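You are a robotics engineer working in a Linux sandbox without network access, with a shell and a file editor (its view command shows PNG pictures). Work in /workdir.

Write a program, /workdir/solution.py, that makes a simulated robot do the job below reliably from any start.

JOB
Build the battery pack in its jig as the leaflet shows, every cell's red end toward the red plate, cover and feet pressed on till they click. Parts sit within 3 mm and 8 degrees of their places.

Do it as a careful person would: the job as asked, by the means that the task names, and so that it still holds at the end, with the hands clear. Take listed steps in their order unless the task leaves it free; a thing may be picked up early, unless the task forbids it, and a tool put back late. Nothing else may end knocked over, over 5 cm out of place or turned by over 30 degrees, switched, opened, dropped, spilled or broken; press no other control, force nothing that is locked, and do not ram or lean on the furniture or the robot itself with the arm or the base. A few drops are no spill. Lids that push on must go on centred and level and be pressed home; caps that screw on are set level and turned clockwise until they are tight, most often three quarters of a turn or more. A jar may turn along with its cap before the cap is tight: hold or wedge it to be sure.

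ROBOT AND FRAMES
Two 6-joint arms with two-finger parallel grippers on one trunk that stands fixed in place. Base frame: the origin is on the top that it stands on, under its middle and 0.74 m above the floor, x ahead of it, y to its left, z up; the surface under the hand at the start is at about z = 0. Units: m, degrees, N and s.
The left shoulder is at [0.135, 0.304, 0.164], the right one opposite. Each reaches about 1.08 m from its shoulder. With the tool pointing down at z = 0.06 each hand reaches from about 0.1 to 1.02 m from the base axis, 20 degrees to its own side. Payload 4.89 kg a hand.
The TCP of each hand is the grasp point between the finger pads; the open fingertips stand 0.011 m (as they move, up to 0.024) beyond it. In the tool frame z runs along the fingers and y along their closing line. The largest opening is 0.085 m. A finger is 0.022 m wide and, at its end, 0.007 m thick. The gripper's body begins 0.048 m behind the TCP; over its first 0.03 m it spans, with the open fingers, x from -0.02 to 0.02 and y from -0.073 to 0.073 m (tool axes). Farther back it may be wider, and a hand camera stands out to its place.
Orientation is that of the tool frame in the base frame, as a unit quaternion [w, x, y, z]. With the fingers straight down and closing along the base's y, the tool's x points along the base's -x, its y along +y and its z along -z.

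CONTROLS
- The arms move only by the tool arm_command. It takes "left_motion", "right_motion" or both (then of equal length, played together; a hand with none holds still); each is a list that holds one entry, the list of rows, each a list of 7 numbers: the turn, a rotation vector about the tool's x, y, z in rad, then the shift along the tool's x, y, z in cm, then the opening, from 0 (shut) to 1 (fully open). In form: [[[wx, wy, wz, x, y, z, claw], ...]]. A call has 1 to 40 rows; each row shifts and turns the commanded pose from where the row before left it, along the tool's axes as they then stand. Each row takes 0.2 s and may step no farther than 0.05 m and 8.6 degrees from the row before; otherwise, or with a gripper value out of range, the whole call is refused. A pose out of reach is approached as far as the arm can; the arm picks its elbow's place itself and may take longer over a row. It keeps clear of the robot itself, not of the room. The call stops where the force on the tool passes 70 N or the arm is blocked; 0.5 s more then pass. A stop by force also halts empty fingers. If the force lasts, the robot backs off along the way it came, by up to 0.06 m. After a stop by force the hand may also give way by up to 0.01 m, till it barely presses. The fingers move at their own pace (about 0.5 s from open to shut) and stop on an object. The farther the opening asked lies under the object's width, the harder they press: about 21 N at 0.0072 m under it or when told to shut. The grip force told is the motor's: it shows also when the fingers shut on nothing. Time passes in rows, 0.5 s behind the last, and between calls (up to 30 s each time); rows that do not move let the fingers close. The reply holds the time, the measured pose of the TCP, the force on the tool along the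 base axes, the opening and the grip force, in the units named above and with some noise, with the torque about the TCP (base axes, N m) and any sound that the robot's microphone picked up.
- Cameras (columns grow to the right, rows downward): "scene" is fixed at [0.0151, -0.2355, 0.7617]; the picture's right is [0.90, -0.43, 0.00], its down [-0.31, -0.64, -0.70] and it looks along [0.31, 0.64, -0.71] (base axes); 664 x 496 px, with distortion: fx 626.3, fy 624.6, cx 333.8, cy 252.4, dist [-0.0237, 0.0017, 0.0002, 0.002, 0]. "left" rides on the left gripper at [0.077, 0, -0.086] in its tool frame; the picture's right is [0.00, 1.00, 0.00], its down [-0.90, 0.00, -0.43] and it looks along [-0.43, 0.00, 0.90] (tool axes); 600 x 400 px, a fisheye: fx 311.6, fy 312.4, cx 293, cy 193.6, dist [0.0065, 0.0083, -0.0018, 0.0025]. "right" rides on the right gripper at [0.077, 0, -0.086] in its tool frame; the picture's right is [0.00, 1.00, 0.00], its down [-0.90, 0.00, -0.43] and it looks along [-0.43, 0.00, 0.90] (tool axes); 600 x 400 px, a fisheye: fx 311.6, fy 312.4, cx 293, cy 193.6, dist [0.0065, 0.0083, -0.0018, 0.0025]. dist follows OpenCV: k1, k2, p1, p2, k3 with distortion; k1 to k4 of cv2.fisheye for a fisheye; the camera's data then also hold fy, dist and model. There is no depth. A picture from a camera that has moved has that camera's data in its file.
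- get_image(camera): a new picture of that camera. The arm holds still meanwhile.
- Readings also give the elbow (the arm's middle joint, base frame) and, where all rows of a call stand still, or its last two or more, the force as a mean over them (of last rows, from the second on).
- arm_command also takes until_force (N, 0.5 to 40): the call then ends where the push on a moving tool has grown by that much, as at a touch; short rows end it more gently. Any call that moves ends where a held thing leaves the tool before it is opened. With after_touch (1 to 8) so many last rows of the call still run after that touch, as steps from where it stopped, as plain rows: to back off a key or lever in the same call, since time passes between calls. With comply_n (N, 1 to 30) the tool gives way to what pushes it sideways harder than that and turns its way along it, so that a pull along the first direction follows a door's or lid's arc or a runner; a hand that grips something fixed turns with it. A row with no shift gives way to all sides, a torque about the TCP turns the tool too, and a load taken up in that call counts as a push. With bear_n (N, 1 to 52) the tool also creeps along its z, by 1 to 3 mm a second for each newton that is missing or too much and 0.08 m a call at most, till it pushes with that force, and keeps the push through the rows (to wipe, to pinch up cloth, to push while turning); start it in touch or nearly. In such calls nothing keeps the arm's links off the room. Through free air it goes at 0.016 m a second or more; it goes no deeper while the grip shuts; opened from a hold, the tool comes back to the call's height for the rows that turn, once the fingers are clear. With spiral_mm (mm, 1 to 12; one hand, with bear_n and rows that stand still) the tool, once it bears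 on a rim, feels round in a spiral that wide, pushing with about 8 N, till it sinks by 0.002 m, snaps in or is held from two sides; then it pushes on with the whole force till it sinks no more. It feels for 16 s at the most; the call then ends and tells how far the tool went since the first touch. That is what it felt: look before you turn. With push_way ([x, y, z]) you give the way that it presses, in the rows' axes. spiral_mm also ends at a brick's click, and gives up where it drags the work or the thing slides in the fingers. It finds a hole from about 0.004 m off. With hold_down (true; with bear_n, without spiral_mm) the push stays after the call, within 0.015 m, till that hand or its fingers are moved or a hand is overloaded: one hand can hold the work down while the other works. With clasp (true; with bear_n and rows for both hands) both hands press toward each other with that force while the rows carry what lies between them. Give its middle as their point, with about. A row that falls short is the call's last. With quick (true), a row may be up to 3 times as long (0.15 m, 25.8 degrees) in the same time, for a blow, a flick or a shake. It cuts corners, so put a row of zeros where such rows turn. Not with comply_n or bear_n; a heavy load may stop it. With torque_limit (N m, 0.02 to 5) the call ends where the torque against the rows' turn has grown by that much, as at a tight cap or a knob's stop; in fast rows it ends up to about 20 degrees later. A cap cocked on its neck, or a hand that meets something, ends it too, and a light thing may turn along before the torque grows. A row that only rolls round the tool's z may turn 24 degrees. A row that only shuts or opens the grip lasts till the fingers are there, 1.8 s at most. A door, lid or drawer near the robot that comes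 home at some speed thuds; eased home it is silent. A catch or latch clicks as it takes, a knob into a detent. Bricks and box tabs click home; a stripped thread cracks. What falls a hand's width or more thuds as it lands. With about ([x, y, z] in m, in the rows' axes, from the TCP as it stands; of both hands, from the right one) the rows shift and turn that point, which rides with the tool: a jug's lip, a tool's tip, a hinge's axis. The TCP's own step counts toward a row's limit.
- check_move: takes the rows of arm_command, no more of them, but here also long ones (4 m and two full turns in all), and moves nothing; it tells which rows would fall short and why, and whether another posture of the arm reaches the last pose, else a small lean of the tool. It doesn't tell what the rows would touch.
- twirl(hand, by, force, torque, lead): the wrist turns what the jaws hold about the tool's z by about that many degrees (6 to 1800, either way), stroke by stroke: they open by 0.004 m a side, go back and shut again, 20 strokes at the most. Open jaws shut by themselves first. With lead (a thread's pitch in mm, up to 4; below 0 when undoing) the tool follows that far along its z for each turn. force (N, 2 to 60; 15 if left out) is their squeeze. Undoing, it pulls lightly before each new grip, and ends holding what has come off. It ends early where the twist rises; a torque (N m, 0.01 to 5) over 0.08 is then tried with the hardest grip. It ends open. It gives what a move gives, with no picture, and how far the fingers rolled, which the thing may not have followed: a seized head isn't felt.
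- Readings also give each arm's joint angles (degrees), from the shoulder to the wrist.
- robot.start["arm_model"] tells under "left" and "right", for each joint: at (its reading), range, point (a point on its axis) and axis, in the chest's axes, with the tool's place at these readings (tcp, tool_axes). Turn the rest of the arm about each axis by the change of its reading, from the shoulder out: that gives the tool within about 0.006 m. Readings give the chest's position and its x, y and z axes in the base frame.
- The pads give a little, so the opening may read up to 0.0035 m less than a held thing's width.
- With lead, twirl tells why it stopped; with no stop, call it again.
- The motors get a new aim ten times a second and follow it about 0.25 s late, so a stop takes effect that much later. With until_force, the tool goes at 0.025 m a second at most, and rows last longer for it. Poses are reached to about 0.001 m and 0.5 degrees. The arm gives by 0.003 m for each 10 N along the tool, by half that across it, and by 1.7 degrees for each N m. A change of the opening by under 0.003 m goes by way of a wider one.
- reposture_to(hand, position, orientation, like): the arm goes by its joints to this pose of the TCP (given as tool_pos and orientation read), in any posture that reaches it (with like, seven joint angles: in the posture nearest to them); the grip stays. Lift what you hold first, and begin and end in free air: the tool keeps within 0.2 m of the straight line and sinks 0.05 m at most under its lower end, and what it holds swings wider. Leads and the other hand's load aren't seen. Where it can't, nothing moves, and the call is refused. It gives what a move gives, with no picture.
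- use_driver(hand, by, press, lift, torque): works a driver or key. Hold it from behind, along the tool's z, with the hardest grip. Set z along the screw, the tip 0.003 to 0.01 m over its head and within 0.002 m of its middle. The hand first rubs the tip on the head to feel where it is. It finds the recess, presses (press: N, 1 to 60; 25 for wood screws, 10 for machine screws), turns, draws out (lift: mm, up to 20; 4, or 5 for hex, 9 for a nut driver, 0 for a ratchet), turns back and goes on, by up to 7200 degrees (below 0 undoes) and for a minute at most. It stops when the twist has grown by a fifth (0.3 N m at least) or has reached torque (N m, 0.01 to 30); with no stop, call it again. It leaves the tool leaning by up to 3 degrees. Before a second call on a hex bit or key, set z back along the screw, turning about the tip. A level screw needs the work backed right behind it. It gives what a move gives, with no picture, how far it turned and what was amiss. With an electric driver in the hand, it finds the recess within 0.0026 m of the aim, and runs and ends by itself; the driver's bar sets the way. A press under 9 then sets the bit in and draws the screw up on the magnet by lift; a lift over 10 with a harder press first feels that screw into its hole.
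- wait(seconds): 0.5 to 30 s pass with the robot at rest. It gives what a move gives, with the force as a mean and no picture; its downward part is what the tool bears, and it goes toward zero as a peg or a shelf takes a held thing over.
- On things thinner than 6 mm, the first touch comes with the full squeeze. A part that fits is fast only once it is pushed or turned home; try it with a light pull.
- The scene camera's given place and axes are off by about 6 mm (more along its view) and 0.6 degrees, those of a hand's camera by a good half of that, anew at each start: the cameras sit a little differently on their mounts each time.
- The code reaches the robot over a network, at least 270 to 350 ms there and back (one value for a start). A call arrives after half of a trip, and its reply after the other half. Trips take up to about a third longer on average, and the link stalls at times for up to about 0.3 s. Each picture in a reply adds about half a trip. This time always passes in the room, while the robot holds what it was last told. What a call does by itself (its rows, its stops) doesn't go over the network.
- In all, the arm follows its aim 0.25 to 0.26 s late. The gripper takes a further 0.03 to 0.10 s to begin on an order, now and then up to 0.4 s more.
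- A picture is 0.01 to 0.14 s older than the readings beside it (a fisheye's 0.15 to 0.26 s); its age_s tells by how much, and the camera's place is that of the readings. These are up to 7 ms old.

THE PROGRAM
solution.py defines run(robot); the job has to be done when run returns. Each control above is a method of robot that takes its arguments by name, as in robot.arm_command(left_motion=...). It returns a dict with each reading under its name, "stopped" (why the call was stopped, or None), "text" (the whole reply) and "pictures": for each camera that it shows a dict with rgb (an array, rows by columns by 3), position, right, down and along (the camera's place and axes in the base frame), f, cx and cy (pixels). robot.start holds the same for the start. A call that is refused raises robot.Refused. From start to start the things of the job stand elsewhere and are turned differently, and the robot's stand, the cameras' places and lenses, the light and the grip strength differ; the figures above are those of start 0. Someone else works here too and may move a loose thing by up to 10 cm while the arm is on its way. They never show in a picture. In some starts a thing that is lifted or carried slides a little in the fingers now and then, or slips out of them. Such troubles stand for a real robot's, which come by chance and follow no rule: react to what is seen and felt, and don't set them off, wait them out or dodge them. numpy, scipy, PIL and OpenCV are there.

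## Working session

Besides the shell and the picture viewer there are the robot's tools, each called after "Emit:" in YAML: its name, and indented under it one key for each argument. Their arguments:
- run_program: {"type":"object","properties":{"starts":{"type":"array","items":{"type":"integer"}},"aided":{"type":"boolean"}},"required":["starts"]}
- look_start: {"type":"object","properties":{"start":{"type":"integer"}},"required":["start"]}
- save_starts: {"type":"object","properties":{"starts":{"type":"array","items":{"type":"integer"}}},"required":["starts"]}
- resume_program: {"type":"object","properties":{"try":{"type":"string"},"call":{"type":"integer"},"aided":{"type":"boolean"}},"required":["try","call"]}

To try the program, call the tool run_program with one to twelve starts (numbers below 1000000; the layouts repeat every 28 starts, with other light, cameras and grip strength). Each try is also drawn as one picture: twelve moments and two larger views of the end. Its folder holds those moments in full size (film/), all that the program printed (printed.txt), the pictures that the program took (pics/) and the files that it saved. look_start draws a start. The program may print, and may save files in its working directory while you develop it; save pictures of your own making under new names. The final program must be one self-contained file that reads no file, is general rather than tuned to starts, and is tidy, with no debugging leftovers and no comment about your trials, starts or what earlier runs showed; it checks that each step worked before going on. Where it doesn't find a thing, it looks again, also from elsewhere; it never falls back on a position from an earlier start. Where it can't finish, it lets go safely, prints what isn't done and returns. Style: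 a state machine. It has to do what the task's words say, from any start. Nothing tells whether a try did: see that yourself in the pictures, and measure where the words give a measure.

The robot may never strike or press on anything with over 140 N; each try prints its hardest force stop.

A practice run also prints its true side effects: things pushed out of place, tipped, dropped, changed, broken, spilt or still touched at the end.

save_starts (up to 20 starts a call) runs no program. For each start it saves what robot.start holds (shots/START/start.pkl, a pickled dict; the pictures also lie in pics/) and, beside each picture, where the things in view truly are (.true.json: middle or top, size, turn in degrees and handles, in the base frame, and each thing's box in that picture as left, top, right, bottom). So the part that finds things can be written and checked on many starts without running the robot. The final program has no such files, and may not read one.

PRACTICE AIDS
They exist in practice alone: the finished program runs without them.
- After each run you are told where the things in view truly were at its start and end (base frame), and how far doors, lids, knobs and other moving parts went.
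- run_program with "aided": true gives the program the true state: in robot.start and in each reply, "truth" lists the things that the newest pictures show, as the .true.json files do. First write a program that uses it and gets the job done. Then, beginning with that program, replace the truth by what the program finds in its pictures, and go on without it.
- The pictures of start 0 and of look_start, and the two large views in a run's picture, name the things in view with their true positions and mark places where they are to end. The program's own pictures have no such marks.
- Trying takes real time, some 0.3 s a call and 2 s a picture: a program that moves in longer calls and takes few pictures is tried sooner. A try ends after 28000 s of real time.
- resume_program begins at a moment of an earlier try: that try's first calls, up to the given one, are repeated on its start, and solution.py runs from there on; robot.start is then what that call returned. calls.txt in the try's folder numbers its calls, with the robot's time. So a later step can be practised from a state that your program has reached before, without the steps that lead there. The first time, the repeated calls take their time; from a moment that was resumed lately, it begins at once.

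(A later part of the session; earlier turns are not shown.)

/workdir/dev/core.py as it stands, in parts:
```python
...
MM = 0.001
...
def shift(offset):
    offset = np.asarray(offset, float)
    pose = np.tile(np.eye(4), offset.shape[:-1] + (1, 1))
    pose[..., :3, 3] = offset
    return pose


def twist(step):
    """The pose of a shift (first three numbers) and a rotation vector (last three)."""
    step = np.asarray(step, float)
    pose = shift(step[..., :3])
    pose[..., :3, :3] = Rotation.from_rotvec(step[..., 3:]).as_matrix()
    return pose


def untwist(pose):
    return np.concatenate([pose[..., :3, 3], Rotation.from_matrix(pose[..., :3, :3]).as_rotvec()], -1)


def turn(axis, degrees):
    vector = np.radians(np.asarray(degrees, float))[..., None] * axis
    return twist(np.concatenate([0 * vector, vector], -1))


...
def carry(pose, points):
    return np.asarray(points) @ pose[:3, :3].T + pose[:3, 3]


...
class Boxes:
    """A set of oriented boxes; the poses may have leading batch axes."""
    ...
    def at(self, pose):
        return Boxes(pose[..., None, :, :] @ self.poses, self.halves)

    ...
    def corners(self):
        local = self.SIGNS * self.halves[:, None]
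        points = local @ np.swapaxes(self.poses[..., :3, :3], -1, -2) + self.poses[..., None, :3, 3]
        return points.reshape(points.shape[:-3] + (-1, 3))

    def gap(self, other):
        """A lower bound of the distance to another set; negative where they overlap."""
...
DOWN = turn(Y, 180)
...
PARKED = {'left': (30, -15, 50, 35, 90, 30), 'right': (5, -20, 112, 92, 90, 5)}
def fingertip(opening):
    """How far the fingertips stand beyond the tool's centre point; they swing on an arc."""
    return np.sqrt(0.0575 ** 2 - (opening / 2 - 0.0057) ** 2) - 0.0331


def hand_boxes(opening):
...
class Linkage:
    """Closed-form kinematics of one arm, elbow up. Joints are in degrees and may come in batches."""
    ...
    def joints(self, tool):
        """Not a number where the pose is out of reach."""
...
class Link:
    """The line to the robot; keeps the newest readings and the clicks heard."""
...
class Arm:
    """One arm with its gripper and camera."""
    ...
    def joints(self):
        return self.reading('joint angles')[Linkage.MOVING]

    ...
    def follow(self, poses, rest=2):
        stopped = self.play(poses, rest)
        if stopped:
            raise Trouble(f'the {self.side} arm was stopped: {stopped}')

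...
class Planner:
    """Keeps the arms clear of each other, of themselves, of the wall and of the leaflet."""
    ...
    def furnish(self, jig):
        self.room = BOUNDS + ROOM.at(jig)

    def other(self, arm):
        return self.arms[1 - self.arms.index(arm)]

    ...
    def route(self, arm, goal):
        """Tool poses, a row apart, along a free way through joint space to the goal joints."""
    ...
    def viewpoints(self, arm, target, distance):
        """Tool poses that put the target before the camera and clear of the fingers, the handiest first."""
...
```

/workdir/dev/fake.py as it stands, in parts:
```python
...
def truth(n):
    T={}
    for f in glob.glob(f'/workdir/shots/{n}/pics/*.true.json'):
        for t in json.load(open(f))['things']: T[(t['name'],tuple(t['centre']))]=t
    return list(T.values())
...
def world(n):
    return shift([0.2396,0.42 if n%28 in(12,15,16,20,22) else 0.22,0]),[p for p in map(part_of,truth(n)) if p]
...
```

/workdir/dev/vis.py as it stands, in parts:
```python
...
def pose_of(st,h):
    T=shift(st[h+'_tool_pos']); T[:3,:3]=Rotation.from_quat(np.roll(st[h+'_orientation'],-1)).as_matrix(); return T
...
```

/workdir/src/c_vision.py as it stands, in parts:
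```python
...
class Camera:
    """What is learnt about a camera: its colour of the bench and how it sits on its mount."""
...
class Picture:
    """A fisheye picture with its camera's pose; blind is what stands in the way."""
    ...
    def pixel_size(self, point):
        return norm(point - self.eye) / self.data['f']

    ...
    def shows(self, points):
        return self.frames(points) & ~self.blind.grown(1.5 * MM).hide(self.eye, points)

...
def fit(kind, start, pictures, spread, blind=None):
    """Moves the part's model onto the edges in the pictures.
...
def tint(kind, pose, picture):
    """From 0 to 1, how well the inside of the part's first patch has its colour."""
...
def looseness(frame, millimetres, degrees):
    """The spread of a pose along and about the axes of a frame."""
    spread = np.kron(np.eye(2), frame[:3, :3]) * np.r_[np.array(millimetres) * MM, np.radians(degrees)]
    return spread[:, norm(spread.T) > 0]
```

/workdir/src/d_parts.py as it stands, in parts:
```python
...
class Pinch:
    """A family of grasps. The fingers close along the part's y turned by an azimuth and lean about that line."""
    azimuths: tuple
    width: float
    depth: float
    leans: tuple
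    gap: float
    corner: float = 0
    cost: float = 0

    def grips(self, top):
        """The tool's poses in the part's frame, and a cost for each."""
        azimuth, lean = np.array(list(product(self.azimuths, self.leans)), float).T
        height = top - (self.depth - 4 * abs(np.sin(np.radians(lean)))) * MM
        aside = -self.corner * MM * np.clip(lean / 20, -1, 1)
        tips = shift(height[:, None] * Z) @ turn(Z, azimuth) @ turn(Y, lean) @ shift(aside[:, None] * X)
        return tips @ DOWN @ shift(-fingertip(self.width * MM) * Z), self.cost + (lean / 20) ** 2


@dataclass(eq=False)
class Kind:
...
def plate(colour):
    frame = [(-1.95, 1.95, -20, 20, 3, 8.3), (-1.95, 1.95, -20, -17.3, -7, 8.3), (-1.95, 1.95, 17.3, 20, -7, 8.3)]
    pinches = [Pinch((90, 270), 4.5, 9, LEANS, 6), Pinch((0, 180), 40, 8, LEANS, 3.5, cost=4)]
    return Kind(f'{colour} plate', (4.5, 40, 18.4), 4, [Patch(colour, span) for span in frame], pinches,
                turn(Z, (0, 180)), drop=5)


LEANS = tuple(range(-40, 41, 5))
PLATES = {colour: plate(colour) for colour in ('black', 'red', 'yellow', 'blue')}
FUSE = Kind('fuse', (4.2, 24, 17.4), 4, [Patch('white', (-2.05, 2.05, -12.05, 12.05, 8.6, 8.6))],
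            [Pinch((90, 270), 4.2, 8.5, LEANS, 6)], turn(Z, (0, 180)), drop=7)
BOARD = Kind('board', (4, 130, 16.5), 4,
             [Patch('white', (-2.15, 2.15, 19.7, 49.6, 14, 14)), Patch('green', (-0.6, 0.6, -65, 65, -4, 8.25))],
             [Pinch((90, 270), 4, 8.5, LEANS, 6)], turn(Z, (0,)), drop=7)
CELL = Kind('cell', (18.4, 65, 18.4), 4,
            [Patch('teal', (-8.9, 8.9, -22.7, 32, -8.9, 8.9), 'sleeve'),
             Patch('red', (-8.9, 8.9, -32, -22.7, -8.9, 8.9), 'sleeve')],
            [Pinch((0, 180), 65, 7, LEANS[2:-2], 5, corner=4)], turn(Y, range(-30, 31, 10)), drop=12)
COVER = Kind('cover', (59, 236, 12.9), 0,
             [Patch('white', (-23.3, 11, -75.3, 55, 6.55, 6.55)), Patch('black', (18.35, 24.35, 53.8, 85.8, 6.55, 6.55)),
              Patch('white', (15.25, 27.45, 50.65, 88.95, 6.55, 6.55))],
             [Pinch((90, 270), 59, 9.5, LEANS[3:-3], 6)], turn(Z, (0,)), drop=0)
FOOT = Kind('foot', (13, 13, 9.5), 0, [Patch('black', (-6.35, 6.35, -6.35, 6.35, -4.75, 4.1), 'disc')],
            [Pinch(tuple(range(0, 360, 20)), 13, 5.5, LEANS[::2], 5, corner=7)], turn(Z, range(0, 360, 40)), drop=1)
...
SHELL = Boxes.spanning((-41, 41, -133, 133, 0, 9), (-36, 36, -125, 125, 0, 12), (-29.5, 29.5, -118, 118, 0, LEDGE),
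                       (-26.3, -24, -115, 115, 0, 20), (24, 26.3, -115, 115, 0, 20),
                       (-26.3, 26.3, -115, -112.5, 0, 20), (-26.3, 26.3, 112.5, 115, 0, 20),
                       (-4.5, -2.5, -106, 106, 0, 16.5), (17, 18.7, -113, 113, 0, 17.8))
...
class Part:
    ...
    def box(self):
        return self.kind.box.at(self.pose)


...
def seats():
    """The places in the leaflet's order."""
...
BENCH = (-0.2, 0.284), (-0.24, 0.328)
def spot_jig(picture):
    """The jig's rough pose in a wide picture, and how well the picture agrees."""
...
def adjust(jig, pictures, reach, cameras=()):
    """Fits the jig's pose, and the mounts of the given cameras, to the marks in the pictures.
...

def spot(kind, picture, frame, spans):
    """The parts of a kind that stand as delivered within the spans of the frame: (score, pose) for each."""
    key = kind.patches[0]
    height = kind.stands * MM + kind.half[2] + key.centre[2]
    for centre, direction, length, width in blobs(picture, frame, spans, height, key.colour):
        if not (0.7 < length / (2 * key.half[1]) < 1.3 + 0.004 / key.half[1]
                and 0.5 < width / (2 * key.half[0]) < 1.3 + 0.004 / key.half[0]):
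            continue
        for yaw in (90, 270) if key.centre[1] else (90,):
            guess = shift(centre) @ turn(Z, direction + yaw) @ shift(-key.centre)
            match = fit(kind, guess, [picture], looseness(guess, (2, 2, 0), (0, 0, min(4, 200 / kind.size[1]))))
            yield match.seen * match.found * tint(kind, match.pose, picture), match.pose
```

```bash
cd /workdir; cat src/e_planner.py; cat dev/fake.py dev/u4.py dev/vis.py dev/build.py
```

```text
# ---------------------------------------------------------------- planning

CLEAR_HEIGHT = 0.045
HOVER = 0.04
ROOM = (Boxes.spanning((-900, 900, 331, 600, -100, 1500))
        + Boxes.spanning((0, 100, -900, 300, 0, 283)).at(shift([0.286, 0, 0]) @ turn(Y, 19.3)))
BOUNDS = Boxes.spanning((-900, -450, -1500, 1500, -100, 1500), (-900, 1500, -1500, -750, -100, 1500))


@dataclass
class Transfer:
    """One way to take a part to its seat: grip is the tool's pose in the part's frame."""
    arm: Arm
    part: Part
    pinch: Pinch
    grip: np.ndarray
    target: np.ndarray
    drop: float
    cost: float


class Planner:
    """Keeps the arms clear of each other, of themselves, of the wall and of the leaflet."""

    def __init__(self, arms):
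        self.arms = arms
        leftmost = max(np.max(arm.linkage.links(arm.joints, WIDEST), (0, 1))[1] for arm in arms)
        self.room = BOUNDS + Boxes.spanning((-900, 900, leftmost / MM + 80, 1500, -100, 1500),
                                            (520, 900, -900, 900, -100, 270))

    def furnish(self, jig):
        self.room = BOUNDS + ROOM.at(jig)

    def other(self, arm):
        return self.arms[1 - self.arms.index(arm)]

    def margin(self, arm, joints, opening, other_parked=True):
        """The least room left anywhere, in metres, with the arm at these joints."""
        linkage, guards, other = arm.linkage, Linkage.GUARDS, self.other(arm)
        spare = linkage.travel_left(joints)
        valid = spare > 0
        a, b = linkage.links(joints[valid], opening)
        i, j = Linkage.OWN_PAIRS
        own = capsule_gaps((a[:, i], b[:, i], guards[i]), (a[:, j], b[:, j], guards[j])).min(-1)
        theirs = other.linkage.links(PARKED[other.side] if other_parked else other.joints, WIDEST)
        between = capsule_gaps((a[:, 2:, None], b[:, 2:, None], guards[2:, None]), (*theirs, guards)).min((-1, -2))
        points = a[:, 2:, None] + (b - a)[:, 2:, None] * np.linspace(0, 1, 4)[:, None]
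        room = (self.room.distance(points).min(-1) - Linkage.RADII[2:]).min(-1) - 0.004
        bench = (np.minimum(a, b)[:, 2:11, 2] - Linkage.RADII[2:11]).min(-1) - 0.03
        spare[valid] = np.min([spare[valid], own, between, room, bench], 0)
        return spare

    def margin_at(self, arm, poses, opening):
        return self.margin(arm, arm.linkage.joints(poses), opening)

    def route(self, arm, goal):
        """Tool poses, a row apart, along a free way through joint space to the goal joints."""
        start = arm.linkage.joints(arm.aim)
        start = arm.joints if np.isnan(start).any() else start
        opening = max(arm.opening, arm.width)
        body = hand_boxes(opening)
        corners = (body if arm.load is None else body + arm.load).corners()

        def rooms(joints):
            points = corners @ np.swapaxes(arm.linkage.tool(joints)[:, :3], 1, 2)[:, :3] \
                + arm.linkage.tool(joints)[:, None, :3, 3]
            return np.stack([self.margin(arm, joints, opening, other_parked=False),
                             points[..., 2].min(-1) - CLEAR_HEIGHT + 0.02, self.room.distance(points).min(-1)], -1)

        ends = np.array([start, goal])
        allowed = rooms(ends) - 0.003

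        def free(a, b):
            joints = np.linspace(a, b, int(abs(b - a).max() / 3) + 3)
            away = abs(joints[:, None] - ends).max(-1)[..., None] * 0.0003
            return (rooms(joints) >= np.minimum((allowed + away).min(1), 0.012)).all()

        for stops in self.detours(arm, start, goal):
            stops = [start, *stops, goal]
            if all(free(a, b) for a, b in zip(stops, stops[1:])):
                return [pose for a, b in zip(stops, stops[1:]) for pose in self.steps(arm, a, b)]
        raise Trouble(f'no free way for the {arm.side} arm')

    def detours(self, arm, start, goal):
        """Lists of joint poses to pass on the way, the shortest first."""
        yield []
        linkage, random = arm.linkage, np.random.default_rng(0)
        ends = linkage.tool(np.array([start, goal]))
        for height in (0.03, 0.08, 0.15):
            above = linkage.joints(raised(ends, height))
            if not np.isnan(above).any():
                yield list(above)
        blend = random.uniform(0, 1, (600, 2, 6))
        stops = start + (goal - start) * np.sort(blend, 1)
        stops += random.normal(size=blend.shape) * (12, 12, 18, 15, 12, 10) * random.uniform(0.2, 2, (600, 1, 1))
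        stops[::2, 1] = stops[::2, 0]
        stops = stops[(self.margin(arm, stops, WIDEST, other_parked=False) > 0.012).all(-1)]
        length = norm(stops[:, 0] - start) + norm(stops[:, 1] - stops[:, 0]) + norm(goal - stops[:, 1])
        yield from stops[np.argsort(length)[:120]]

    @staticmethod
    def steps(arm, start, goal):
        for count in range(1, 400):
            poses = arm.linkage.tool(np.linspace(start, goal, count + 1))
            moves = untwist(inverse(poses[:-1]) @ poses[1:])
            if norm(moves[:, :3]).max() < 0.04 and norm(moves[:, 3:]).max() < np.radians(7.5):
                return list(poses[1:])
        raise Trouble('the way is too long')

    def viewpoints(self, arm, target, distance):
        """Tool poses that put the target before the camera and clear of the fingers, the handiest first."""
        yaw, pitch, roll = np.array(list(product(range(0, 360, 15), (-25, -12, 0, 12, 25), (-25, -12, 0, 12, 25)))).T
        poses = shift(target) @ turn(Z, yaw) @ turn(Y, -pitch) @ turn(X, roll) @ DOWN
        sight = np.array([-np.sin(0.3), 0, np.cos(0.3)])
        poses = poses @ shift(-sight * distance - CAMERA)
        joints = arm.linkage.joints(poses)
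        fine = self.margin(arm, joints, WIDEST) > 0.015
        fine &= hand_boxes(WIDEST).at(poses).corners()[..., 2].min(-1) > CLEAR_HEIGHT
        slant = np.degrees(np.arccos(-poses[:, 2, :3] @ sight))
        cost = slant / 10 + abs(joints - arm.joints).max(-1) / 60
        return poses[fine][np.argsort(cost[fine])]

    def transfers(self, arm, part, targets, things):
        """The ways for the arm to take the part to one of the targets without touching things, best first."""
        kind, found = part.kind, []
        for pinch in kind.pinches:
            grips, costs = pinch.grips(kind.half[2])
            opening = (pinch.width + 2 * pinch.gap) * MM
            picks = part.pose @ grips
            lift = max(CLEAR_HEIGHT + kind.half[2] - part.pose[2, 3], 0.02)
            stages = np.stack([picks, picks @ shift(-HOVER * Z), raised(picks, lift)])
            room = self.margin_at(arm, stages, opening).min(0)
            fine = room > -0.004
            fine[fine] = hand_boxes(opening).at(picks[fine]).gap(things) > MM
            grips, costs, room, picks = grips[fine], costs[fine], room[fine], picks[fine]
            places = targets[:, None] @ grips
            lift = CLEAR_HEIGHT + kind.half[2] - targets[0, 2, 3]
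            room = np.minimum(room, self.margin_at(arm, np.stack([places, raised(places, lift)]), opening).min(0))
            swing = abs(arm.linkage.joints(places) - arm.linkage.joints(picks)).max(-1)
            slant = np.degrees(np.arccos(np.clip(-places[..., 2, 2], -1, 1)))
            costs = costs + (slant / 25) ** 2 + swing / 300 + (np.clip(0.025 - room, 0, None) / 0.01) ** 2
            costs[~(room > -0.004)] = np.inf
            opened = hand_boxes((pinch.width + 4) * MM) + hand_boxes(pinch.width * MM)
            for t, g in np.column_stack(np.unravel_index(np.argsort(costs, None)[:40], costs.shape)):
                drops = np.arange(0, kind.drop + 0.1, 0.5) * MM
                fits = opened.at(raised(places[t, g], drops)).gap(things) > 0.7 * MM
                if np.isfinite(costs[t, g]) and fits.any():
                    drop = drops[fits.argmax()]
                    found.append(Transfer(arm, part, pinch, grips[g], targets[t], drop, costs[t, g] + drop / (4 * MM)))
        return sorted(found, key=lambda transfer: transfer.cost)


from vis import *
class FakeRobot:
    Refused=ValueError
    def __init__(s,n): s.start=pickle.load(open(f'/workdir/shots/{n}/start.pkl','rb'))
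def truth(n):
    T={}
    for f in glob.glob(f'/workdir/shots/{n}/pics/*.true.json'):
        for t in json.load(open(f))['things']: T[(t['name'],tuple(t['centre']))]=t
    return list(T.values())
def part_of(t):
    n=t['name']; y=t['yaw']
    if 'contact plate' in n: k=PLATES[n.split()[0]]
    elif 'thermal fuse' in n: k=FUSE; y+=90
    elif 'protection' in n: k=BOARD; y+=90
    elif 'lithium cell' in n: k=CELL; y+=90
    elif n=='pack cover': k=COVER; y+=90
    elif n=='pack foot': k=FOOT
    else: return None
    return Part(k,shift([*t['centre'][:2],k.stands*MM+k.half[2]])@turn(Z,y))
def world(n):
    return shift([0.2396,0.42 if n%28 in(12,15,16,20,22) else 0.22,0]),[p for p in map(part_of,truth(n)) if p]
def describe(t):
    pk=t.part.pose@t.grip; pl=t.target@t.grip
    return f"{t.arm.side[0]}{'E' if t.pinch.cost else ''}{np.degrees(np.arccos(-pk[2,2].clip(-1,1))):.0f}/{np.degrees(np.arccos(-pl[2,2].clip(-1,1))):.0f}d{t.drop*1000:.0f}c{t.cost:.0f}"
from fake import *
for n in map(int,sys.argv[1:]) if sys.argv[1:] else range(28):
    L=Link(FakeRobot(n)); arms=[Arm(L,'left'),Arm(L,'right')]; P=Planner(arms); J,parts=world(n); P.furnish(J); o=[]; t0=time.time()
    for seat in seats():
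        c=[]
        for p in [p for p in parts if p.kind is seat.kind and not hasattr(p,'done')][:2]:
            th=SHELL.at(J)
            for q in parts:
                if q is not p: th=th+q.box
            for a in arms: c+=P.transfers(a,p,J@seat.pose@p.kind.symmetries,th)[:1]
        if not c: o.append(seat.name+':NONE'); continue
        t=min(c,key=lambda t:t.cost); t.part.done=1; t.part.pose=J@seat.pose; o.append(describe(t))
    print(n,*o,f'{time.time()-t0:.0f}s',flush=True)
import sys,pickle,glob,json,time; sys.path.insert(0,'/workdir/dev')
from core import *
def save(name, rgb): cv2.imwrite(f'/workdir/view/{name}.png', np.ascontiguousarray(rgb[..., ::-1]))
def show(pic,k=1): return cv2.resize((255*np.clip(pic.rgb*0.55,0,1)**0.75).astype(np.uint8),None,fx=k,fy=k,interpolation=cv2.INTER_CUBIC)
def draw(im,pic,kind,pose,k=1,col=(255,0,255)):
    for p in kind.patches:
        for u in pic.pixels(p.outline(pose,pic.eye)[0]): cv2.circle(im,tuple(np.int32((u+0.5)*k)),1 if k>2 else 0,col,-1)
def crop(pic,kind,poses,size=300,txt=''):
    c=pic.pixels(poses[0][:3,3]); r=max(kind.half.max()*1.25,0.016)/pic.pixel_size(poses[0][:3,3]); k=size/2/r
    M=np.array([[k,0,size/2-k*c[0]],[0,k,size/2-k*c[1]]]); im=cv2.warpAffine(show(pic),M,(size,size),flags=cv2.INTER_CUBIC)
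    for pose,col in zip(poses,[(255,0,255),(0,255,0),(255,255,0)]):
        for p in kind.patches:
            for u in pic.pixels(p.outline(pose,pic.eye)[0]): cv2.circle(im,tuple(np.int32(np.rint(M@[*u,1]))),1,col,-1)
    cv2.putText(im,txt,(2,14),0,0.45,(255,255,0)); return im
def tile(ims,n=6,name='a'):
    ims=list(ims); ims+=[ims[0]*0]*(-len(ims)%n); save(name,np.vstack([np.hstack(ims[i:i+n]) for i in range(0,len(ims),n)]))
def yaw(T): return np.degrees(np.arctan2(T[1,0],T[0,0]))
def pose_of(st,h):
    T=shift(st[h+'_tool_pos']); T[:3,:3]=Rotation.from_quat(np.roll(st[h+'_orientation'],-1)).as_matrix(); return T
KINDS=[*PLATES.values(),FUSE,BOARD,CELL,COVER,FOOT]
import sys,glob
parts=sorted(glob.glob('/workdir/src/[a-z]_*.py'))
src=''.join(open(p).read() for p in parts)
open('/workdir/dev/core.py','w').write(src)
out=src+''.join('\n\n'+open(p).read() for p in sys.argv[1:])
open('/workdir/solution.py','w').write(out.rstrip()+'\n')
```

View /workdir/start0/pics/000_scene.png

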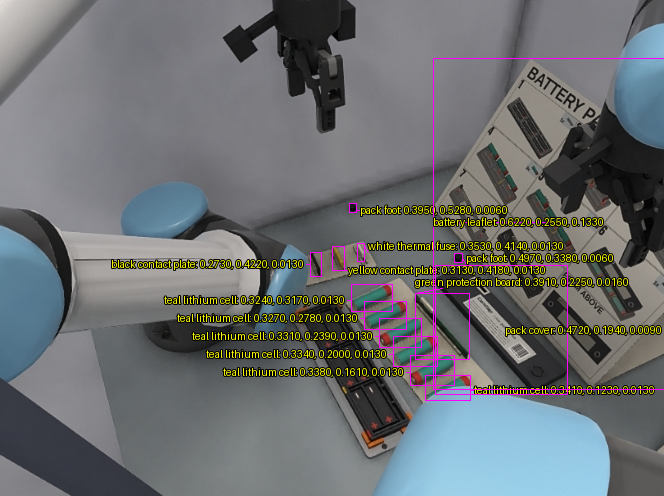

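View /workdir/shots/0/pics/000_left.png

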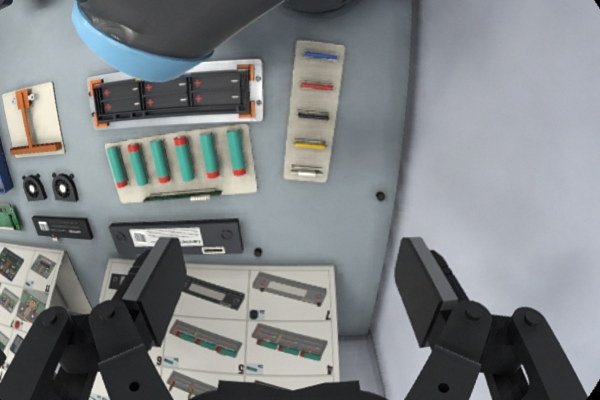

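```bash
cd /workdir; ls shots/0/pics runs; python3 - <<'E'
import sys; sys.path.insert(0,'dev')
from fake import *
for t in truth(0): print({k:v for k,v in t.items() if k not in('box',)})
E
```

```text
runs:
002_start2
004_start0
005_start0
006_start0
007_start0

shots/0/pics:
000_left.json
000_left.png
000_left.true.json
000_right.json
000_right.png
000_right.true.json
000_scene.json
000_scene.png
000_scene.true.json
{'name': 'black contact plate', 'centre': [0.273, 0.422, 0.013], 'size': [0.005, 0.04, 0.018], 'yaw': -6.0, 'tilt': 0, 'foot_top_z': [0.004, 0.023]}
{'name': 'blue contact plate', 'centre': [0.194, 0.43, 0.013], 'size': [0.005, 0.04, 0.018], 'yaw': -6.0, 'tilt': 0, 'foot_top_z': [0.004, 0.023]}
{'name': 'yellow contact plate', 'centre': [0.313, 0.418, 0.013], 'size': [0.005, 0.04, 0.018], 'yaw': -6.0, 'tilt': 0, 'foot_top_z': [0.004, 0.023]}
{'name': 'red contact plate', 'centre': [0.233, 0.426, 0.013], 'size': [0.005, 0.04, 0.018], 'yaw': -6.0, 'tilt': 0, 'foot_top_z': [0.004, 0.023]}
{'name': 'green protection board', 'centre': [0.391, 0.225, 0.016], 'size': [0.13, 0.004, 0.023], 'yaw': -85.0, 'tilt': 0, 'foot_top_z': [0.004, 0.027]}
{'name': 'white thermal fuse', 'centre': [0.353, 0.414, 0.013], 'size': [0.024, 0.004, 0.018], 'yaw': -96.0, 'tilt': 0, 'foot_top_z': [0.004, 0.022]}
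{'name': 'teal lithium cell', 'centre': [0.324, 0.317, 0.013], 'size': [0.065, 0.018, 0.018], 'yaw': 5.0, 'tilt': 0, 'foot_top_z': [0.004, 0.023]}
{'name': 'teal lithium cell', 'centre': [0.327, 0.278, 0.013], 'size': [0.065, 0.018, 0.018], 'yaw': 5.0, 'tilt': 0, 'foot_top_z': [0.004, 0.023]}
{'name': 'teal lithium cell', 'centre': [0.331, 0.239, 0.013], 'size': [0.065, 0.018, 0.018], 'yaw': -175.0, 'tilt': 0, 'foot_top_z': [0.004, 0.023]}
{'name': 'teal lithium cell', 'centre': [0.334, 0.2, 0.013], 'size': [0.065, 0.018, 0.018], 'yaw': 5.0, 'tilt': 0, 'foot_top_z': [0.004, 0.023]}
{'name': 'teal lithium cell', 'centre': [0.338, 0.161, 0.013], 'size': [0.065, 0.018, 0.018], 'yaw': -175.0, 'tilt': 0, 'foot_top_z': [0.004, 0.023]}
{'name': 'teal lithium cell', 'centre': [0.341, 0.123, 0.013], 'size': [0.065, 0.018, 0.018], 'yaw': 5.0, 'tilt': 0, 'foot_top_z': [0.004, 0.023]}
{'name': 'pack cover', 'centre': [0.472, 0.194, 0.009], 'size': [0.236, 0.059, 0.017], 'yaw': -86.0, 'tilt': 0, 'foot_top_z': [0.0, 0.017]}
{'name': 'pack foot', 'centre': [0.497, 0.338, 0.006], 'size': [0.013, 0.013, 0.011], 'yaw': -93.0, 'tilt': 0, 'foot_top_z': [0.0, 0.011]}
{'name': 'pack foot', 'centre': [0.395, 0.528, 0.006], 'size': [0.013, 0.013, 0.011], 'yaw': -101.0, 'tilt': 0, 'foot_top_z': [0.0, 0.011]}
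{'name': 'battery leaflet', 'centre': [0.622, 0.255, 0.133], 'size': [0.42, 0.193, 0.265], 'yaw': -90.0, 'tilt': 0, 'foot_top_z': [0.0, 0.265]}
```

```bash
cd /workdir; cat dev/u1.py; python3 - <<'E'
import re
p='/workdir/src/d_parts.py'; s=open(p).read()
s=s.replace('''    corner: float = 0
    cost: float = 0

    def grips(self, top):
        """The tool's poses in the part's frame, and a cost for each."""
        azimuth, lean = np.array(list(product(self.azimuths, self.leans)), float).T
        height = top - (self.depth - 4 * abs(np.sin(np.radians(lean)))) * MM
        aside = -self.corner * MM * np.clip(lean / 20, -1, 1)
        tips = shift(height[:, None] * Z) @ turn(Z, azimuth) @ turn(Y, lean) @ shift(aside[:, None] * X)
        return tips @ DOWN @ shift(-fingertip(self.width * MM) * Z), self.cost + (lean / 20) ** 2
''','''    corner: float = 0
    cost: float = 0
    offsets: tuple = (0,)

    def grips(self, top):
        """The tool's poses in the part's frame, and a cost for each."""
        azimuth, lean, offset = np.array(list(product(self.azimuths, self.leans, self.offsets)), float).T
        height = top - (self.depth - 4 * abs(np.sin(np.radians(lean)))) * MM
        aside = -self.corner * MM * np.clip(lean / 20, -1, 1)
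        tips = shift(height[:, None] * Z + offset[:, None] * MM * Y) @ turn(Z, azimuth) @ turn(Y, lean)
        tools = tips @ shift(aside[:, None] * X) @ DOWN @ shift(-fingertip(self.width * MM) * Z)
        return tools, self.cost + (lean / 20) ** 2 + abs(offset) / 10
''')
s=s.replace("[Pinch((90, 270), 4, 8.5, LEANS, 6)], turn(Z, (0,)), drop=7)","[Pinch((90, 270), 4, 8.5, LEANS, 6, offsets=(-16, -22))], turn(Z, (0,)), drop=9)")
s=s.replace("[Pinch((90, 270), 4.2, 8.5, LEANS, 6)], turn(Z, (0, 180)), drop=7)","[Pinch((90, 270), 4.2, 8.5, LEANS, 6)], turn(Z, (0, 180)), drop=9)")
s=s.replace("[Pinch((90, 270), 59, 9.5, LEANS[3:-3], 6)]","[Pinch((90, 270), 59, 9.5, LEANS[3:-3], 6, offsets=(0, -15, 15, -30, 30))]")
s=s.replace("Pinch((90, 270), 4.5, 9, LEANS, 6)","Pinch((90, 270), 4.5, 9, LEANS, 6, offsets=(0, -5, 5))")
s=s.replace("turn(Z, (0, 180)), drop=5)","turn(Z, (0, 180)), drop=8)")
open(p,'w').write(s)
E
python3 dev/build.py; python3 dev/u4.py
```

```text
from vis import *
for s in range(28):
    st=pickle.load(open(f'shots/{s}/start.pkl','rb')); o=[]
    for h in('left','right'):
        t=time.time(); p=Picture(st['pictures'][h],Camera(st['pictures'][h]),hand_boxes(0.085).at(pose_of(st,h))); J,sc=spot_jig(p)
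        o.append(f'{h} {sc:.2f} {J[:2,3].round(3)} {yaw(J):.0f} marks {[adjust(J@turn(Z,a),[p],0.005)[1] for a in (0,180)]} {time.time()-t:.1f}s')
    print(s,*o)
0 r0/0d4c1 r0/0d4c1 r5/5d0c0 rE10/10d4c6 r0/0d6c3 r0/0d5c1 r0/0d8c2 l0/0d8c2 l0/0d8c2 r0/0d8c2 r0/0d8c2 l0/0d8c2 r5/5d0c6 r0/0d0c2 r30/30d0c9 8s
1 r0/0d4c1 r0/0d4c1 r5/5d0c0 r5/5d0c0 r0/0d6c3 r0/0d5c1 r0/0d8c2 r0/0d8c2 l0/0d8c2 r0/0d8c2 r0/0d8c2 l0/0d8c2 r0/0d0c6 r0/0d0c0 r30/30d0c4 9s
2 r0/0d4c1 r0/0d4c1 r5/5d0c0 r5/5d0c0 r0/0d6c3 r0/0d5c1 r0/0d8c2 l0/0d8c2 l0/0d8c2 r0/0d8c2 r0/0d8c2 l0/0d8c2 r0/0d0c6 r0/0d0c0 r0/0d0c0 9s
3 r10/10d5c2 r0/0d4c1 r15/15d1c1 r5/5d0c0 r0/0d6c3 r25/25d8c5 r0/0d8c2 l0/0d8c2 l0/0d8c2 r0/0d8c2 r0/0d8c2 l0/0d8c2 r0/0d0c7 r10/10d0c2 r30/30d0c5 7s
4 r0/0d4c1 r0/0d4c1 r5/5d0c0 r5/5d0c0 r0/0d6c3 r0/0d5c1 r0/0d8c2 r0/0d8c2 l0/0d8c2 r0/0d8c2 r0/0d8c2 l0/0d8c2 r0/0d0c7 r20/20d0c3 r20/20d0c4 8s
5 r5/5d5c1 r0/0d4c1 r10/10d0c1 r5/5d0c0 r0/0d6c3 r20/20d7c4 r0/0d8c2 l0/0d8c2 l0/0d8c2 r0/0d8c2 r0/0d8c2 l0/0d8c2 r0/0d0c4 r10/10d0c1 r20/20d0c2 8s
6 r5/5d5c1 r5/5d5c2 r5/5d0c0 r10/10d0c1 r0/0d6c3 r5/5d5c2 r0/0d8c2 l0/0d8c2 l0/0d8c2 r0/0d8c2 r0/0d8c2 l0/0d8c2 r0/0d0c6 r0/0d0c0 r10/10d0c1 8s
7 r5/5d5c2 r0/0d4c1 r5/5d0c0 r5/5d0c0 r0/0d6c3 r10/10d6c2 r0/0d8c2 l0/0d8c2 l0/0d8c2 r0/0d8c2 r0/0d8c2 l0/0d8c2 r0/0d0c0 r10/10d0c1 r30/30d0c4 8s
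8 r0/0d4c1 r10/10d5c3 r5/5d0c0 r30/30d3c10 r0/0d6c3 r10/10d6c2 r0/0d8c2 l0/0d8c2 l0/0d8c2 r0/0d8c2 r0/0d8c2 l0/0d8c2 r5/5d0c2 r0/0d0c0 r20/20d0c2 8s
9 r10/10d5c2 r5/5d5c2 r15/15d1c1 r5/5d0c0 r0/0d6c3 r20/20d7c4 r0/0d8c2 l0/0d8c2 l0/0d8c2 r0/0d8c2 r0/0d8c2 l0/0d8c2 r0/0d0c6 r0/0d0c0 r20/20d0c3 8s
10 r10/10d5c2 r0/0d4c1 r15/15d1c1 r5/5d0c0 r0/0d6c3 r25/25d8c5 r0/0d8c2 l0/0d8c2 l0/0d8c2 r0/0d8c2 r0/0d8c2 l0/0d8c2 r0/0d0c5 r10/10d0c5 l30/30d0c11 8s
11 r0/0d4c1 r0/0d4c1 r5/5d0c0 r5/5d0c0 r0/0d6c3 r0/0d5c1 r0/0d8c2 l0/0d8c2 l0/0d8c2 r0/0d8c2 r0/0d8c2 l0/0d8c2 r0/0d0c3 r10/10d0c1 r20/20d0c2 9s
12 l10/10d5c3 l10/10d5c7 l15/15d1c2 l10/10d0c9 r0/0d6c3 l25/25d8c5 l5/15d10c3 r0/0d8c2 r0/0d8c2 l10/20d10c4 r0/0d8c3 r5/5d8c3 r10/10d0c6 l10/10d0c1 l10/10d0c2 7s
13 r0/0d4c1 r0/0d4c1 r5/5d0c0 r5/5d0c0 r0/0d6c3 r5/5d5c2 r0/0d8c2 l0/0d8c2 l0/0d8c2 r0/0d8c2 r0/0d8c2 l0/0d8c2 r0/0d0c4 r20/20d0c4 r30/30d0c5 8s
14 r0/0d4c1 r0/0d4c3 r5/5d0c0 blue plate:NONE r0/0d6c3 r0/0d5c1 r0/0d8c2 r0/0d8c2 l0/0d8c2 r0/0d8c2 r0/0d8c2 l0/0d8c2 r5/5d0c4 r0/0d0c0 r20/20d0c7 7s
15 l10/10d5c3 l10/10d5c6 l15/15d1c2 lE35/35d7c17 r5/5d6c3 l25/25d8c5 l5/15d10c3 r10/0d8c2 r0/0d8c2 l10/20d10c4 r0/0d8c3 r20/0d7c3 r5/5d0c3 l10/10d0c1 l10/10d0c1 6s
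16 l10/10d5c3 l10/10d5c6 l15/15d1c4 l10/10d0c8 r0/0d6c3 l20/20d7c7 l5/15d10c3 r0/0d8c2 r0/0d8c2 l10/20d10c4 r0/0d8c3 r5/5d8c3 cover:NONE l10/10d0c1 l20/20d0c3 6s
17 r5/5d5c1 r0/0d4c1 r15/15d1c1 r5/5d0c0 r0/0d6c3 r30/30d8c6 r0/0d8c2 l0/0d8c2 l0/0d8c2 r0/0d8c2 r0/0d8c2 l0/0d8c2 r0/0d0c6 r0/0d0c0 r10/10d0c3 8s
18 r5/5d5c1 r5/5d5c1 r5/5d0c0 r5/5d0c0 r0/0d6c3 r5/5d5c2 r0/0d8c2 r0/0d8c2 l0/0d8c2 r0/0d8c2 r0/0d8c2 l0/0d8c2 r0/0d0c6 r0/0d0c0 l0/0d0c2 8s
19 r0/0d4c1 rE5/5d3c5 r5/5d0c0 rE15/15d5c15 r0/0d6c3 r0/0d5c1 r0/0d8c2 l0/0d8c2 l0/0d8c2 r0/0d8c2 r0/0d8c2 l0/0d8c2 r0/0d0c6 r30/30d0c4 l30/30d0c7 7s
20 l10/10d5c3 l10/10d5c7 l15/15d1c2 lE35/35d7c18 r5/5d6c3 l25/25d8c5 l5/15d10c3 r10/0d8c2 r0/0d8c2 l10/20d10c4 r0/0d8c3 r15/5d8c3 r10/10d0c6 l10/10d0c1 l10/10d0c1 6s
21 r0/0d4c1 r0/0d4c1 r10/10d0c1 r5/5d0c0 r0/0d6c3 r15/15d6c3 r0/0d8c2 r0/0d8c2 l0/0d8c2 r0/0d8c2 r0/0d8c2 l0/0d8c2 r0/0d0c6 r10/10d0c1 r20/20d0c2 8s
22 l15/15d6c3 l10/10d5c6 l15/15d1c2 l15/15d1c11 r0/0d6c3 l25/25d8c5 l5/15d10c3 r0/0d8c2 r0/0d8c2 l10/20d10c4 r0/0d8c3 r5/5d8c3 r10/10d0c6 l10/10d0c1 l20/20d0c5 6s
23 r0/0d4c1 r0/0d4c1 r5/5d0c0 r5/5d0c0 r0/0d6c3 r10/10d6c2 r0/0d8c2 l0/0d8c2 l0/0d8c2 r0/0d8c2 r0/0d8c2 l0/0d8c2 r5/5d0c7 r30/30d0c4 r20/20d0c7 7s
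24 r0/0d4c1 r5/5d5c2 r5/5d0c0 rE15/15d5c8 r0/0d6c3 r15/15d6c3 r0/0d8c2 r0/0d8c2 l0/0d8c2 r0/0d8c2 r0/0d8c2 l0/0d8c2 r0/0d0c2 r0/0d0c0 r10/10d0c1 7s
25 r5/5d5c2 r5/5d5c2 r10/10d0c1 r5/5d0c0 r0/0d6c3 r10/10d6c2 r0/0d8c2 r0/0d8c2 l0/0d8c2 r0/0d8c2 r0/0d8c2 l0/0d8c2 r0/0d0c5 r0/0d0c0 l10/10d0c8 7s
26 r5/5d5c1 r5/5d5c2 r5/5d0c0 r5/5d0c0 r0/0d6c3 r5/5d5c2 r0/0d8c2 l0/0d8c2 l0/0d8c2 r0/0d8c2 r0/0d8c2 l0/0d8c2 r0/0d0c3 r0/0d0c0 r10/10d0c4 8s
27 r0/0d4c1 r0/0d4c1 r5/5d0c0 r5/5d0c0 r0/0d6c3 r5/5d5c2 r0/0d8c2 l0/0d8c2 l0/0d8c2 r0/0d8c2 r0/0d8c2 l0/0d8c2 r0/0d0c3 r10/10d0c1 r30/30d0c4 8s
```

```bash
cd /workdir; ls src; cat > src/f_bench.py <<'E'
# ---------------------------------------------------------------- what is on the bench

LOOSE_COUNTS = {CELL: 6, COVER: 1, BOARD: 1, PLATES['red']: 1, PLATES['yellow']: 1, PLATES['blue']: 1,
                FUSE: 1, PLATES['black']: 1, FOOT: 2}


class Bench:
    """The jig, the loose parts and the seats, as far as they have been seen."""

    def __init__(self):
        self.jig = None
        self.parts = []
        self.seats = seats()

    def wanted(self, kind):
        return sum(seat.kind is kind and seat.part is None for seat in self.seats)

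    def loose(self, kind):
        return [part for part in self.parts if part.kind is kind]

    def things(self, but=None):
        """Boxes round everything that the fingers must not touch."""
        parts = self.parts + [seat.part for seat in self.seats if seat.part]
        return sum((part.box for part in parts if part is not but), SHELL.at(self.jig))

    def vacant(self, part):
        """Whether the part would lie clear of the jig and of the parts that are known."""
        return part.box.gap(self.things(but=part)) > -MM

    def agreement(self, part, pictures):
        """Fits the part to all pictures that show it; from 0 to 1, how well two or more of them agree."""
        kind, blind = part.kind, self.things(but=part)
        views = [picture for picture in pictures if picture.shows(part.box.corners()).mean() > 0.7]
        views = sorted(views, key=lambda picture: picture.pixel_size(part.pose[:3, 3]))[:4]
        if len(views) < 2:
            return 0.0
        match = fit(kind, part.pose, views, looseness(part.pose, (1.5, 1.5, 0), (0, 0, swing(kind))), blind)
        part.pose = match.pose
        return match.found * np.median([tint(kind, part.pose, view) for view in views])

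    def survey(self, pictures):
        """Adds the loose parts that the pictures show and that are still wanted."""
        for kind in LOOSE_COUNTS:
            missing = self.wanted(kind) - len(self.loose(kind))
            if missing <= 0:
                continue
            sightings = [sighting for picture in pictures for sighting in spot(kind, picture, self.jig, BENCH)]
            candidates = []
            for score, pose in sorted(sightings, key=lambda sighting: -sighting[0]):
                part = Part(kind, pose)
                if score > 0.3 and self.vacant(part) and all(part.box.gap(other.box) > 0 for other in candidates):
                    candidates.append(part)
            scores = [self.agreement(part, pictures) for part in candidates[:missing + 4]]
            for index in np.argsort(scores)[::-1][:missing]:
                if scores[index] > 0.5:
                    self.parts.append(candidates[index])


E
python3 - <<'E'
p='/workdir/src/d_parts.py'; s=open(p).read()
s=s.replace("looseness(guess, (2, 2, 0), (0, 0, min(4, 200 / kind.size[1]))))","looseness(guess, (2, 2, 0), (0, 0, swing(kind))))")
s=s.replace('''def spot(kind, picture''','''def swing(kind):
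    """By how many degrees a first guess at a part's direction may be off."""
    return min(4, 200 / kind.size[1])


def spot(kind, picture''')
open(p,'w').write(s)
E
cat > src/g_job.py <<'E'
# ---------------------------------------------------------------- the job

class State(Enum):
    FIND_JIG = auto()
    SEARCH = auto()
    PLAN = auto()
    APPROACH = auto()
    GRASP = auto()
    CARRY = auto()
    INSERT = auto()
    PRESS = auto()
    CHECK = auto()
    RECOVER = auto()
    FINISH = auto()
    DONE = auto()


class Job:
    """The state machine: each state is a method that returns the next state."""

    def __init__(self, robot):
        self.link = Link(robot)
        self.arms = [Arm(self.link, side) for side in ('left', 'right')]
        self.planner = Planner(self.arms)
        self.bench = Bench()
        self.calibrated = []
        self.transfer = None
        self.arm = self.arms[0]

    def run(self, state=State.FIND_JIG):
        while state is not State.DONE:
            state = self.step(state)

    def step(self, state):
        return getattr(self, state.name.lower())()

    @property
    def seat(self):
        return next((seat for seat in self.bench.seats if seat.part is None), None)

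    # -- moving and looking

    def park(self, arm):
        if abs(arm.joints - PARKED[arm.side]).max() > 5:
            arm.follow(self.planner.route(arm, np.array(PARKED[arm.side], float)), rest=0)

    def travel(self, arm, pose):
        """Takes the arm to the pose through free air, with the other arm out of the way."""
        self.park(self.planner.other(arm))
        arm.follow(self.planner.route(arm, arm.linkage.joints(pose)))

    def views(self, arm, target, distance, count):
        """Pictures of the target from up to count sides."""
        poses, pictures = self.planner.viewpoints(arm, target, distance), []
        while len(poses) and len(pictures) < count:
            self.travel(arm, poses[0])
            pictures.append(arm.picture())
            poses = poses[poses[:, :3, 1] @ poses[0, :3, 1] < np.cos(np.radians(70))]
        return pictures

    def calibrate(self, arm):
        """Measures how the arm's camera sits, and the jig with it, from several sides."""
        pictures = self.views(arm, self.bench.jig[:3, 3], 0.21, 4)
        for reach in (8 * MM, 3 * MM):
            jig, marks, miss = adjust(self.bench.jig, pictures, reach, [arm.camera])
            self.bench.jig = jig
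        print('calibrated', arm.side, len(pictures), marks, miss, untwist(arm.camera.mount).round(4), untwist(jig).round(4))
        self.calibrated.append(arm)
        return pictures

    # -- states

    def find_jig(self):
        arm = self.arms[0]
        picture = Picture(self.link.readings['pictures'][arm.side], arm.camera, hand_boxes(arm.width).at(arm.pose))
        jig, score = spot_jig(picture)
        self.bench.jig = max((adjust(jig @ turn(Z, yaw), [picture], 5 * MM) for yaw in (0, 180)), key=lambda way: way[1])[0]
        self.planner.furnish(self.bench.jig)
        for arm in self.arms:
            self.calibrate(arm)
        return State.SEARCH

    def search(self):
        pictures = []
        arm = self.arms[1]
        for place in ((0.15, -0.1), (0.15, 0.05), (0.15, 0.2), (0, 0.2), (0.1, 0.25)):
            pictures += self.views(arm, carry(self.bench.jig, (*place, 0)), 0.26, 1)
        self.pictures = pictures
        self.bench.survey(pictures)
        return State.PLAN


def run(robot):
    Job(robot).run()
E
cat > dev/hook.py <<'E'
# ---- dev hook
import pickle, os, time, sys
KINDS=[*PLATES.values(),FUSE,BOARD,CELL,COVER,FOOT]
np.set_printoptions(suppress=True, linewidth=200)
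class Spy:
    def __init__(s, robot): s.r=robot; s.start=robot.start; s.Refused=robot.Refused; s.n=0; s.log=open('log.txt','w'); s.truth=robot.start.get('truth')
    def __getattr__(s, name):
        def f(**kw):
            s.n+=1
            rep=getattr(s.r,name)(**kw)
            if 'truth' in rep: s.truth=rep['truth']
            opt={k:(v if 'motion' not in k else len(v[0])) for k,v in kw.items()}
            h='left' if 'left_motion' in kw else 'right'
            if f'{h}_tool_pos' in rep:
                extra=[l for l in rep['text'].split('\n') if not l.startswith(('left_','right_','time','chest'))]
                print(s.n,name,opt,'t',rep['time'],'pos',rep[h+'_tool_pos'],'F',rep[h+'_contact_force'],rep.get(h+'_mean force'),'T',rep[h+'_torque'],'w',rep[h+'_gripper_width'],rep[h+'_gripper_force'],rep['stopped'],extra,file=s.log,flush=True)
            else: print(s.n,name,opt,rep['text'][:150] if name!='get_image' else '',file=s.log,flush=True)
            return rep
        return f
def snapshot(job,state):
    b=job.bench; P=lambda p:None if p is None else (KINDS.index(p.kind),p.pose)
    d=dict(state=state.name,jig=b.jig,parts=[P(p) for p in b.parts],seats=[P(s.part) for s in b.seats],
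           arms=[(a.aim,a.opening,a.camera.mount,a.camera.grey,a.load and (a.load.poses,a.load.halves)) for a in job.arms],cal=[a.side for a in job.calibrated])
    os.makedirs('snap',exist_ok=True); pickle.dump(d,open(f'snap/{job.link.robot.n}_{state.name}.pkl','wb'))
def restore(job,path):
    d=pickle.load(open(path,'rb')); b=job.bench; P=lambda p:None if p is None else Part(KINDS[p[0]],p[1])
    b.jig=d['jig']; b.parts=[P(p) for p in d['parts']]; job.planner.furnish(b.jig)
    for s,p in zip(b.seats,d['seats']): s.part=P(p)
    for a,(aim,op,m,g,load) in zip(job.arms,d['arms']): a.aim,a.opening,a.camera.mount,a.camera.grey,a.load=aim,op,m,g,load and Boxes(*load)
    job.calibrated=[a for a in job.arms if a.side in d['cal']]
    job.link.robot.n=int(os.path.basename(path).split('_')[0])
    return State[d['state']]
_picture=Arm.picture
def _pic(self):
    p=_picture(self); os.makedirs('pk',exist_ok=True)
    d=dict(p.data); d['rgb']=cv2.imencode('.png',d['rgb'])[1]
    pickle.dump(dict(data=d,side=self.side,pose=self.pose,width=self.width,mount=self.camera.mount,grey=self.camera.grey,truth=self.link.robot.truth),open(f'pk/{self.link.robot.n}.pkl','wb'))
    return p
Arm.picture=_pic
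_step=Job.step
def _st(self,state):
    print('==',self.link.robot.n,state.name,self.seat and self.seat.name,file=self.link.robot.log,flush=True)
    if self.bench.jig is not None: snapshot(self,state)
    if state.name in globals().get('STOP',()): return State.DONE
    return _step(self,state)
Job.step=_st
def make(robot):
    spy=Spy(robot); res=globals().get('RESUME')
    if res:
        st=dict(robot.start); s0=pickle.load(open(os.path.dirname(os.path.dirname(res))+'/start.pkl','rb'))
        for k in ('arm_model','pictures','chest position'): st[k]=s0[k]
        spy.start=st; pickle.dump(s0,open('start.pkl','wb'))
    else: pickle.dump(dict(robot.start),open('start.pkl','wb'))
    job=Job(spy)
    return job,(restore(job,res) if res else State.FIND_JIG)
def run(robot):
    job,state=make(robot); job.run(state)
E
cat >> dev/vis.py <<'E'
np.set_printoptions(suppress=True, linewidth=200)
def rundir(r): return glob.glob(f'/workdir/runs/{int(r):03d}_*')[0]
def loadpic(r,n,mount=None):
    d=pickle.load(open(f'{rundir(r)}/pk/{n}.pkl','rb')); d['data']['rgb']=cv2.imdecode(d['data']['rgb'],1)
    c=Camera(d['data']); c.grey=d['grey']; c.mount=d['mount'] if mount is None else mount
    p=Picture(d['data'],c,hand_boxes(d['width']).at(d['pose'])); p.tool=d['pose']; p.truth=d['truth']; p.side=d['side']; p.n=n; p.width=d['width']; return p
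def picnums(r): return sorted(int(f.split('/')[-1][:-4]) for f in glob.glob(rundir(r)+'/pk/*.pkl'))
E
echo "STOP=('PLAN',)" > dev/x.py; python3 dev/build.py dev/hook.py dev/x.py
cat > dev/kinbot.py <<'E'
from fake import *
class KinBot:
    """kinematics only"""
    Refused=ValueError
    def __init__(s,n):
        s.start=pickle.load(open(f'/workdir/shots/{n}/start.pkl','rb')); s.st=dict(s.start); s.rows=0
        s.lk={h:Linkage(s.start,h) for h in('left','right')}; s.T={h:pose_of(s.start,h) for h in s.lk}
    def arm_command(s,left_motion=None,right_motion=None,**kw):
        h='left' if left_motion else 'right'
        for r in (left_motion or right_motion)[0]:
            s.T[h]=s.T[h]@twist([*np.array(r[3:6])/100,*r[:3]]); s.rows+=1
        T=s.T[h]; s.st=dict(s.st); s.st[h+'_tool_pos']=T[:3,3]; s.st[h+'_orientation']=np.roll(Rotation.from_matrix(T[:3,:3]).as_quat(),1)
        j=np.zeros(7); j[Linkage.MOVING]=s.lk[h].joints(T); s.st[h+'_joint angles']=j; s.st['stopped']=None; s.st['text']=''
        return s.st
    def get_image(s,camera): return s.start
E
cat > dev/u5.py <<'E'
from kinbot import *
for n in map(int,sys.argv[1:]):
    r=KinBot(n); job=Job(r); J,_=world(n); job.bench.jig=J; job.planner.furnish(J); t=time.time()
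    for a in job.arms:
        print(n,a.side,len(job.views(a,J[:3,3],0.21,4)),r.rows,round(time.time()-t,1))
    for place in ((0.15, -0.1), (0.15, 0.05), (0.15, 0.2), (0, 0.2), (0.1, 0.25)):
        print(place,len(job.views(a,carry(J,(*place,0)),0.26,1)),r.rows,round(time.time()-t,1),a.joints.round())
E
python3 dev/u5.py 0 12
```

```text
a_geometry.py
b_arm.py
c_vision.py
d_parts.py
e_planner.py
0 left 4 93 0.2
0 right 4 207 0.6
(0.15, -0.1) 1 231 0.7 [39. 20. 74. 93. 90. 39.]
(0.15, 0.05) 1 238 0.7 [39. 20. 74. 93. 90. 39.]
(0.15, 0.2) 1 246 0.8 [39. 20. 74. 93. 90. 39.]
(0, 0.2) 1 254 0.8 [39. 20. 74. 93. 90. 39.]
(0.1, 0.25) 1 262 0.9 [39. 20. 74. 93. 90. 39.]
12 left 4 99 0.2
12 right 4 201 0.3
(0.15, -0.1) 1 225 0.4 [30. 22. 70. 92. 90. 30.]
(0.15, 0.05) 1 235 0.4 [30. 22. 70. 92. 90. 30.]
(0.15, 0.2) 1 242 0.4 [30. 22. 70. 92. 90. 30.]
(0, 0.2) 1 249 0.5 [30. 22. 70. 92. 90. 30.]
(0.1, 0.25) 0 249 0.5 [30. 22. 70. 92. 90. 30.]
```

```bash
cd /workdir; sed -i "s/def get_image(s,camera): return s.start/def get_image(s,camera): return {'pictures':s.start['pictures']}/" dev/kinbot.py; python3 dev/u5.py 0 12
```

```text
0 left 4 90 0.2
0 right 4 190 0.3
(0.15, -0.1) 1 197 0.4 [ 42.  14. 107. 131.  84. 148.]
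(0.15, 0.05) 1 203 0.5 [ 52.  30.  84. 125.  85. 157.]
(0.15, 0.2) 1 208 0.5 [ 53.  41.  72. 134.  75. 146.]
(0, 0.2) 1 214 0.6 [ 67.  43.  62. 116.  85. 157.]
(0.1, 0.25) 1 219 0.6 [ 63.  55.  39. 106.  88. 168.]
12 left 4 96 0.2
12 right 4 226 0.4
(0.15, -0.1) 1 235 0.4 [53. 59. 26. 76. 83. 37.]
(0.15, 0.05) 1 246 0.5 [51. 67. 19. 88. 65. 97.]
(0.15, 0.2) 1 252 0.5 [ 56.  73.  17. 116.  66.  98.]
(0, 0.2) 1 258 0.5 [ 66.  70.  18. 109.  72. 117.]
(0.1, 0.25) 0 258 0.5 [ 66.  70.  18. 109.  72. 117.]
```

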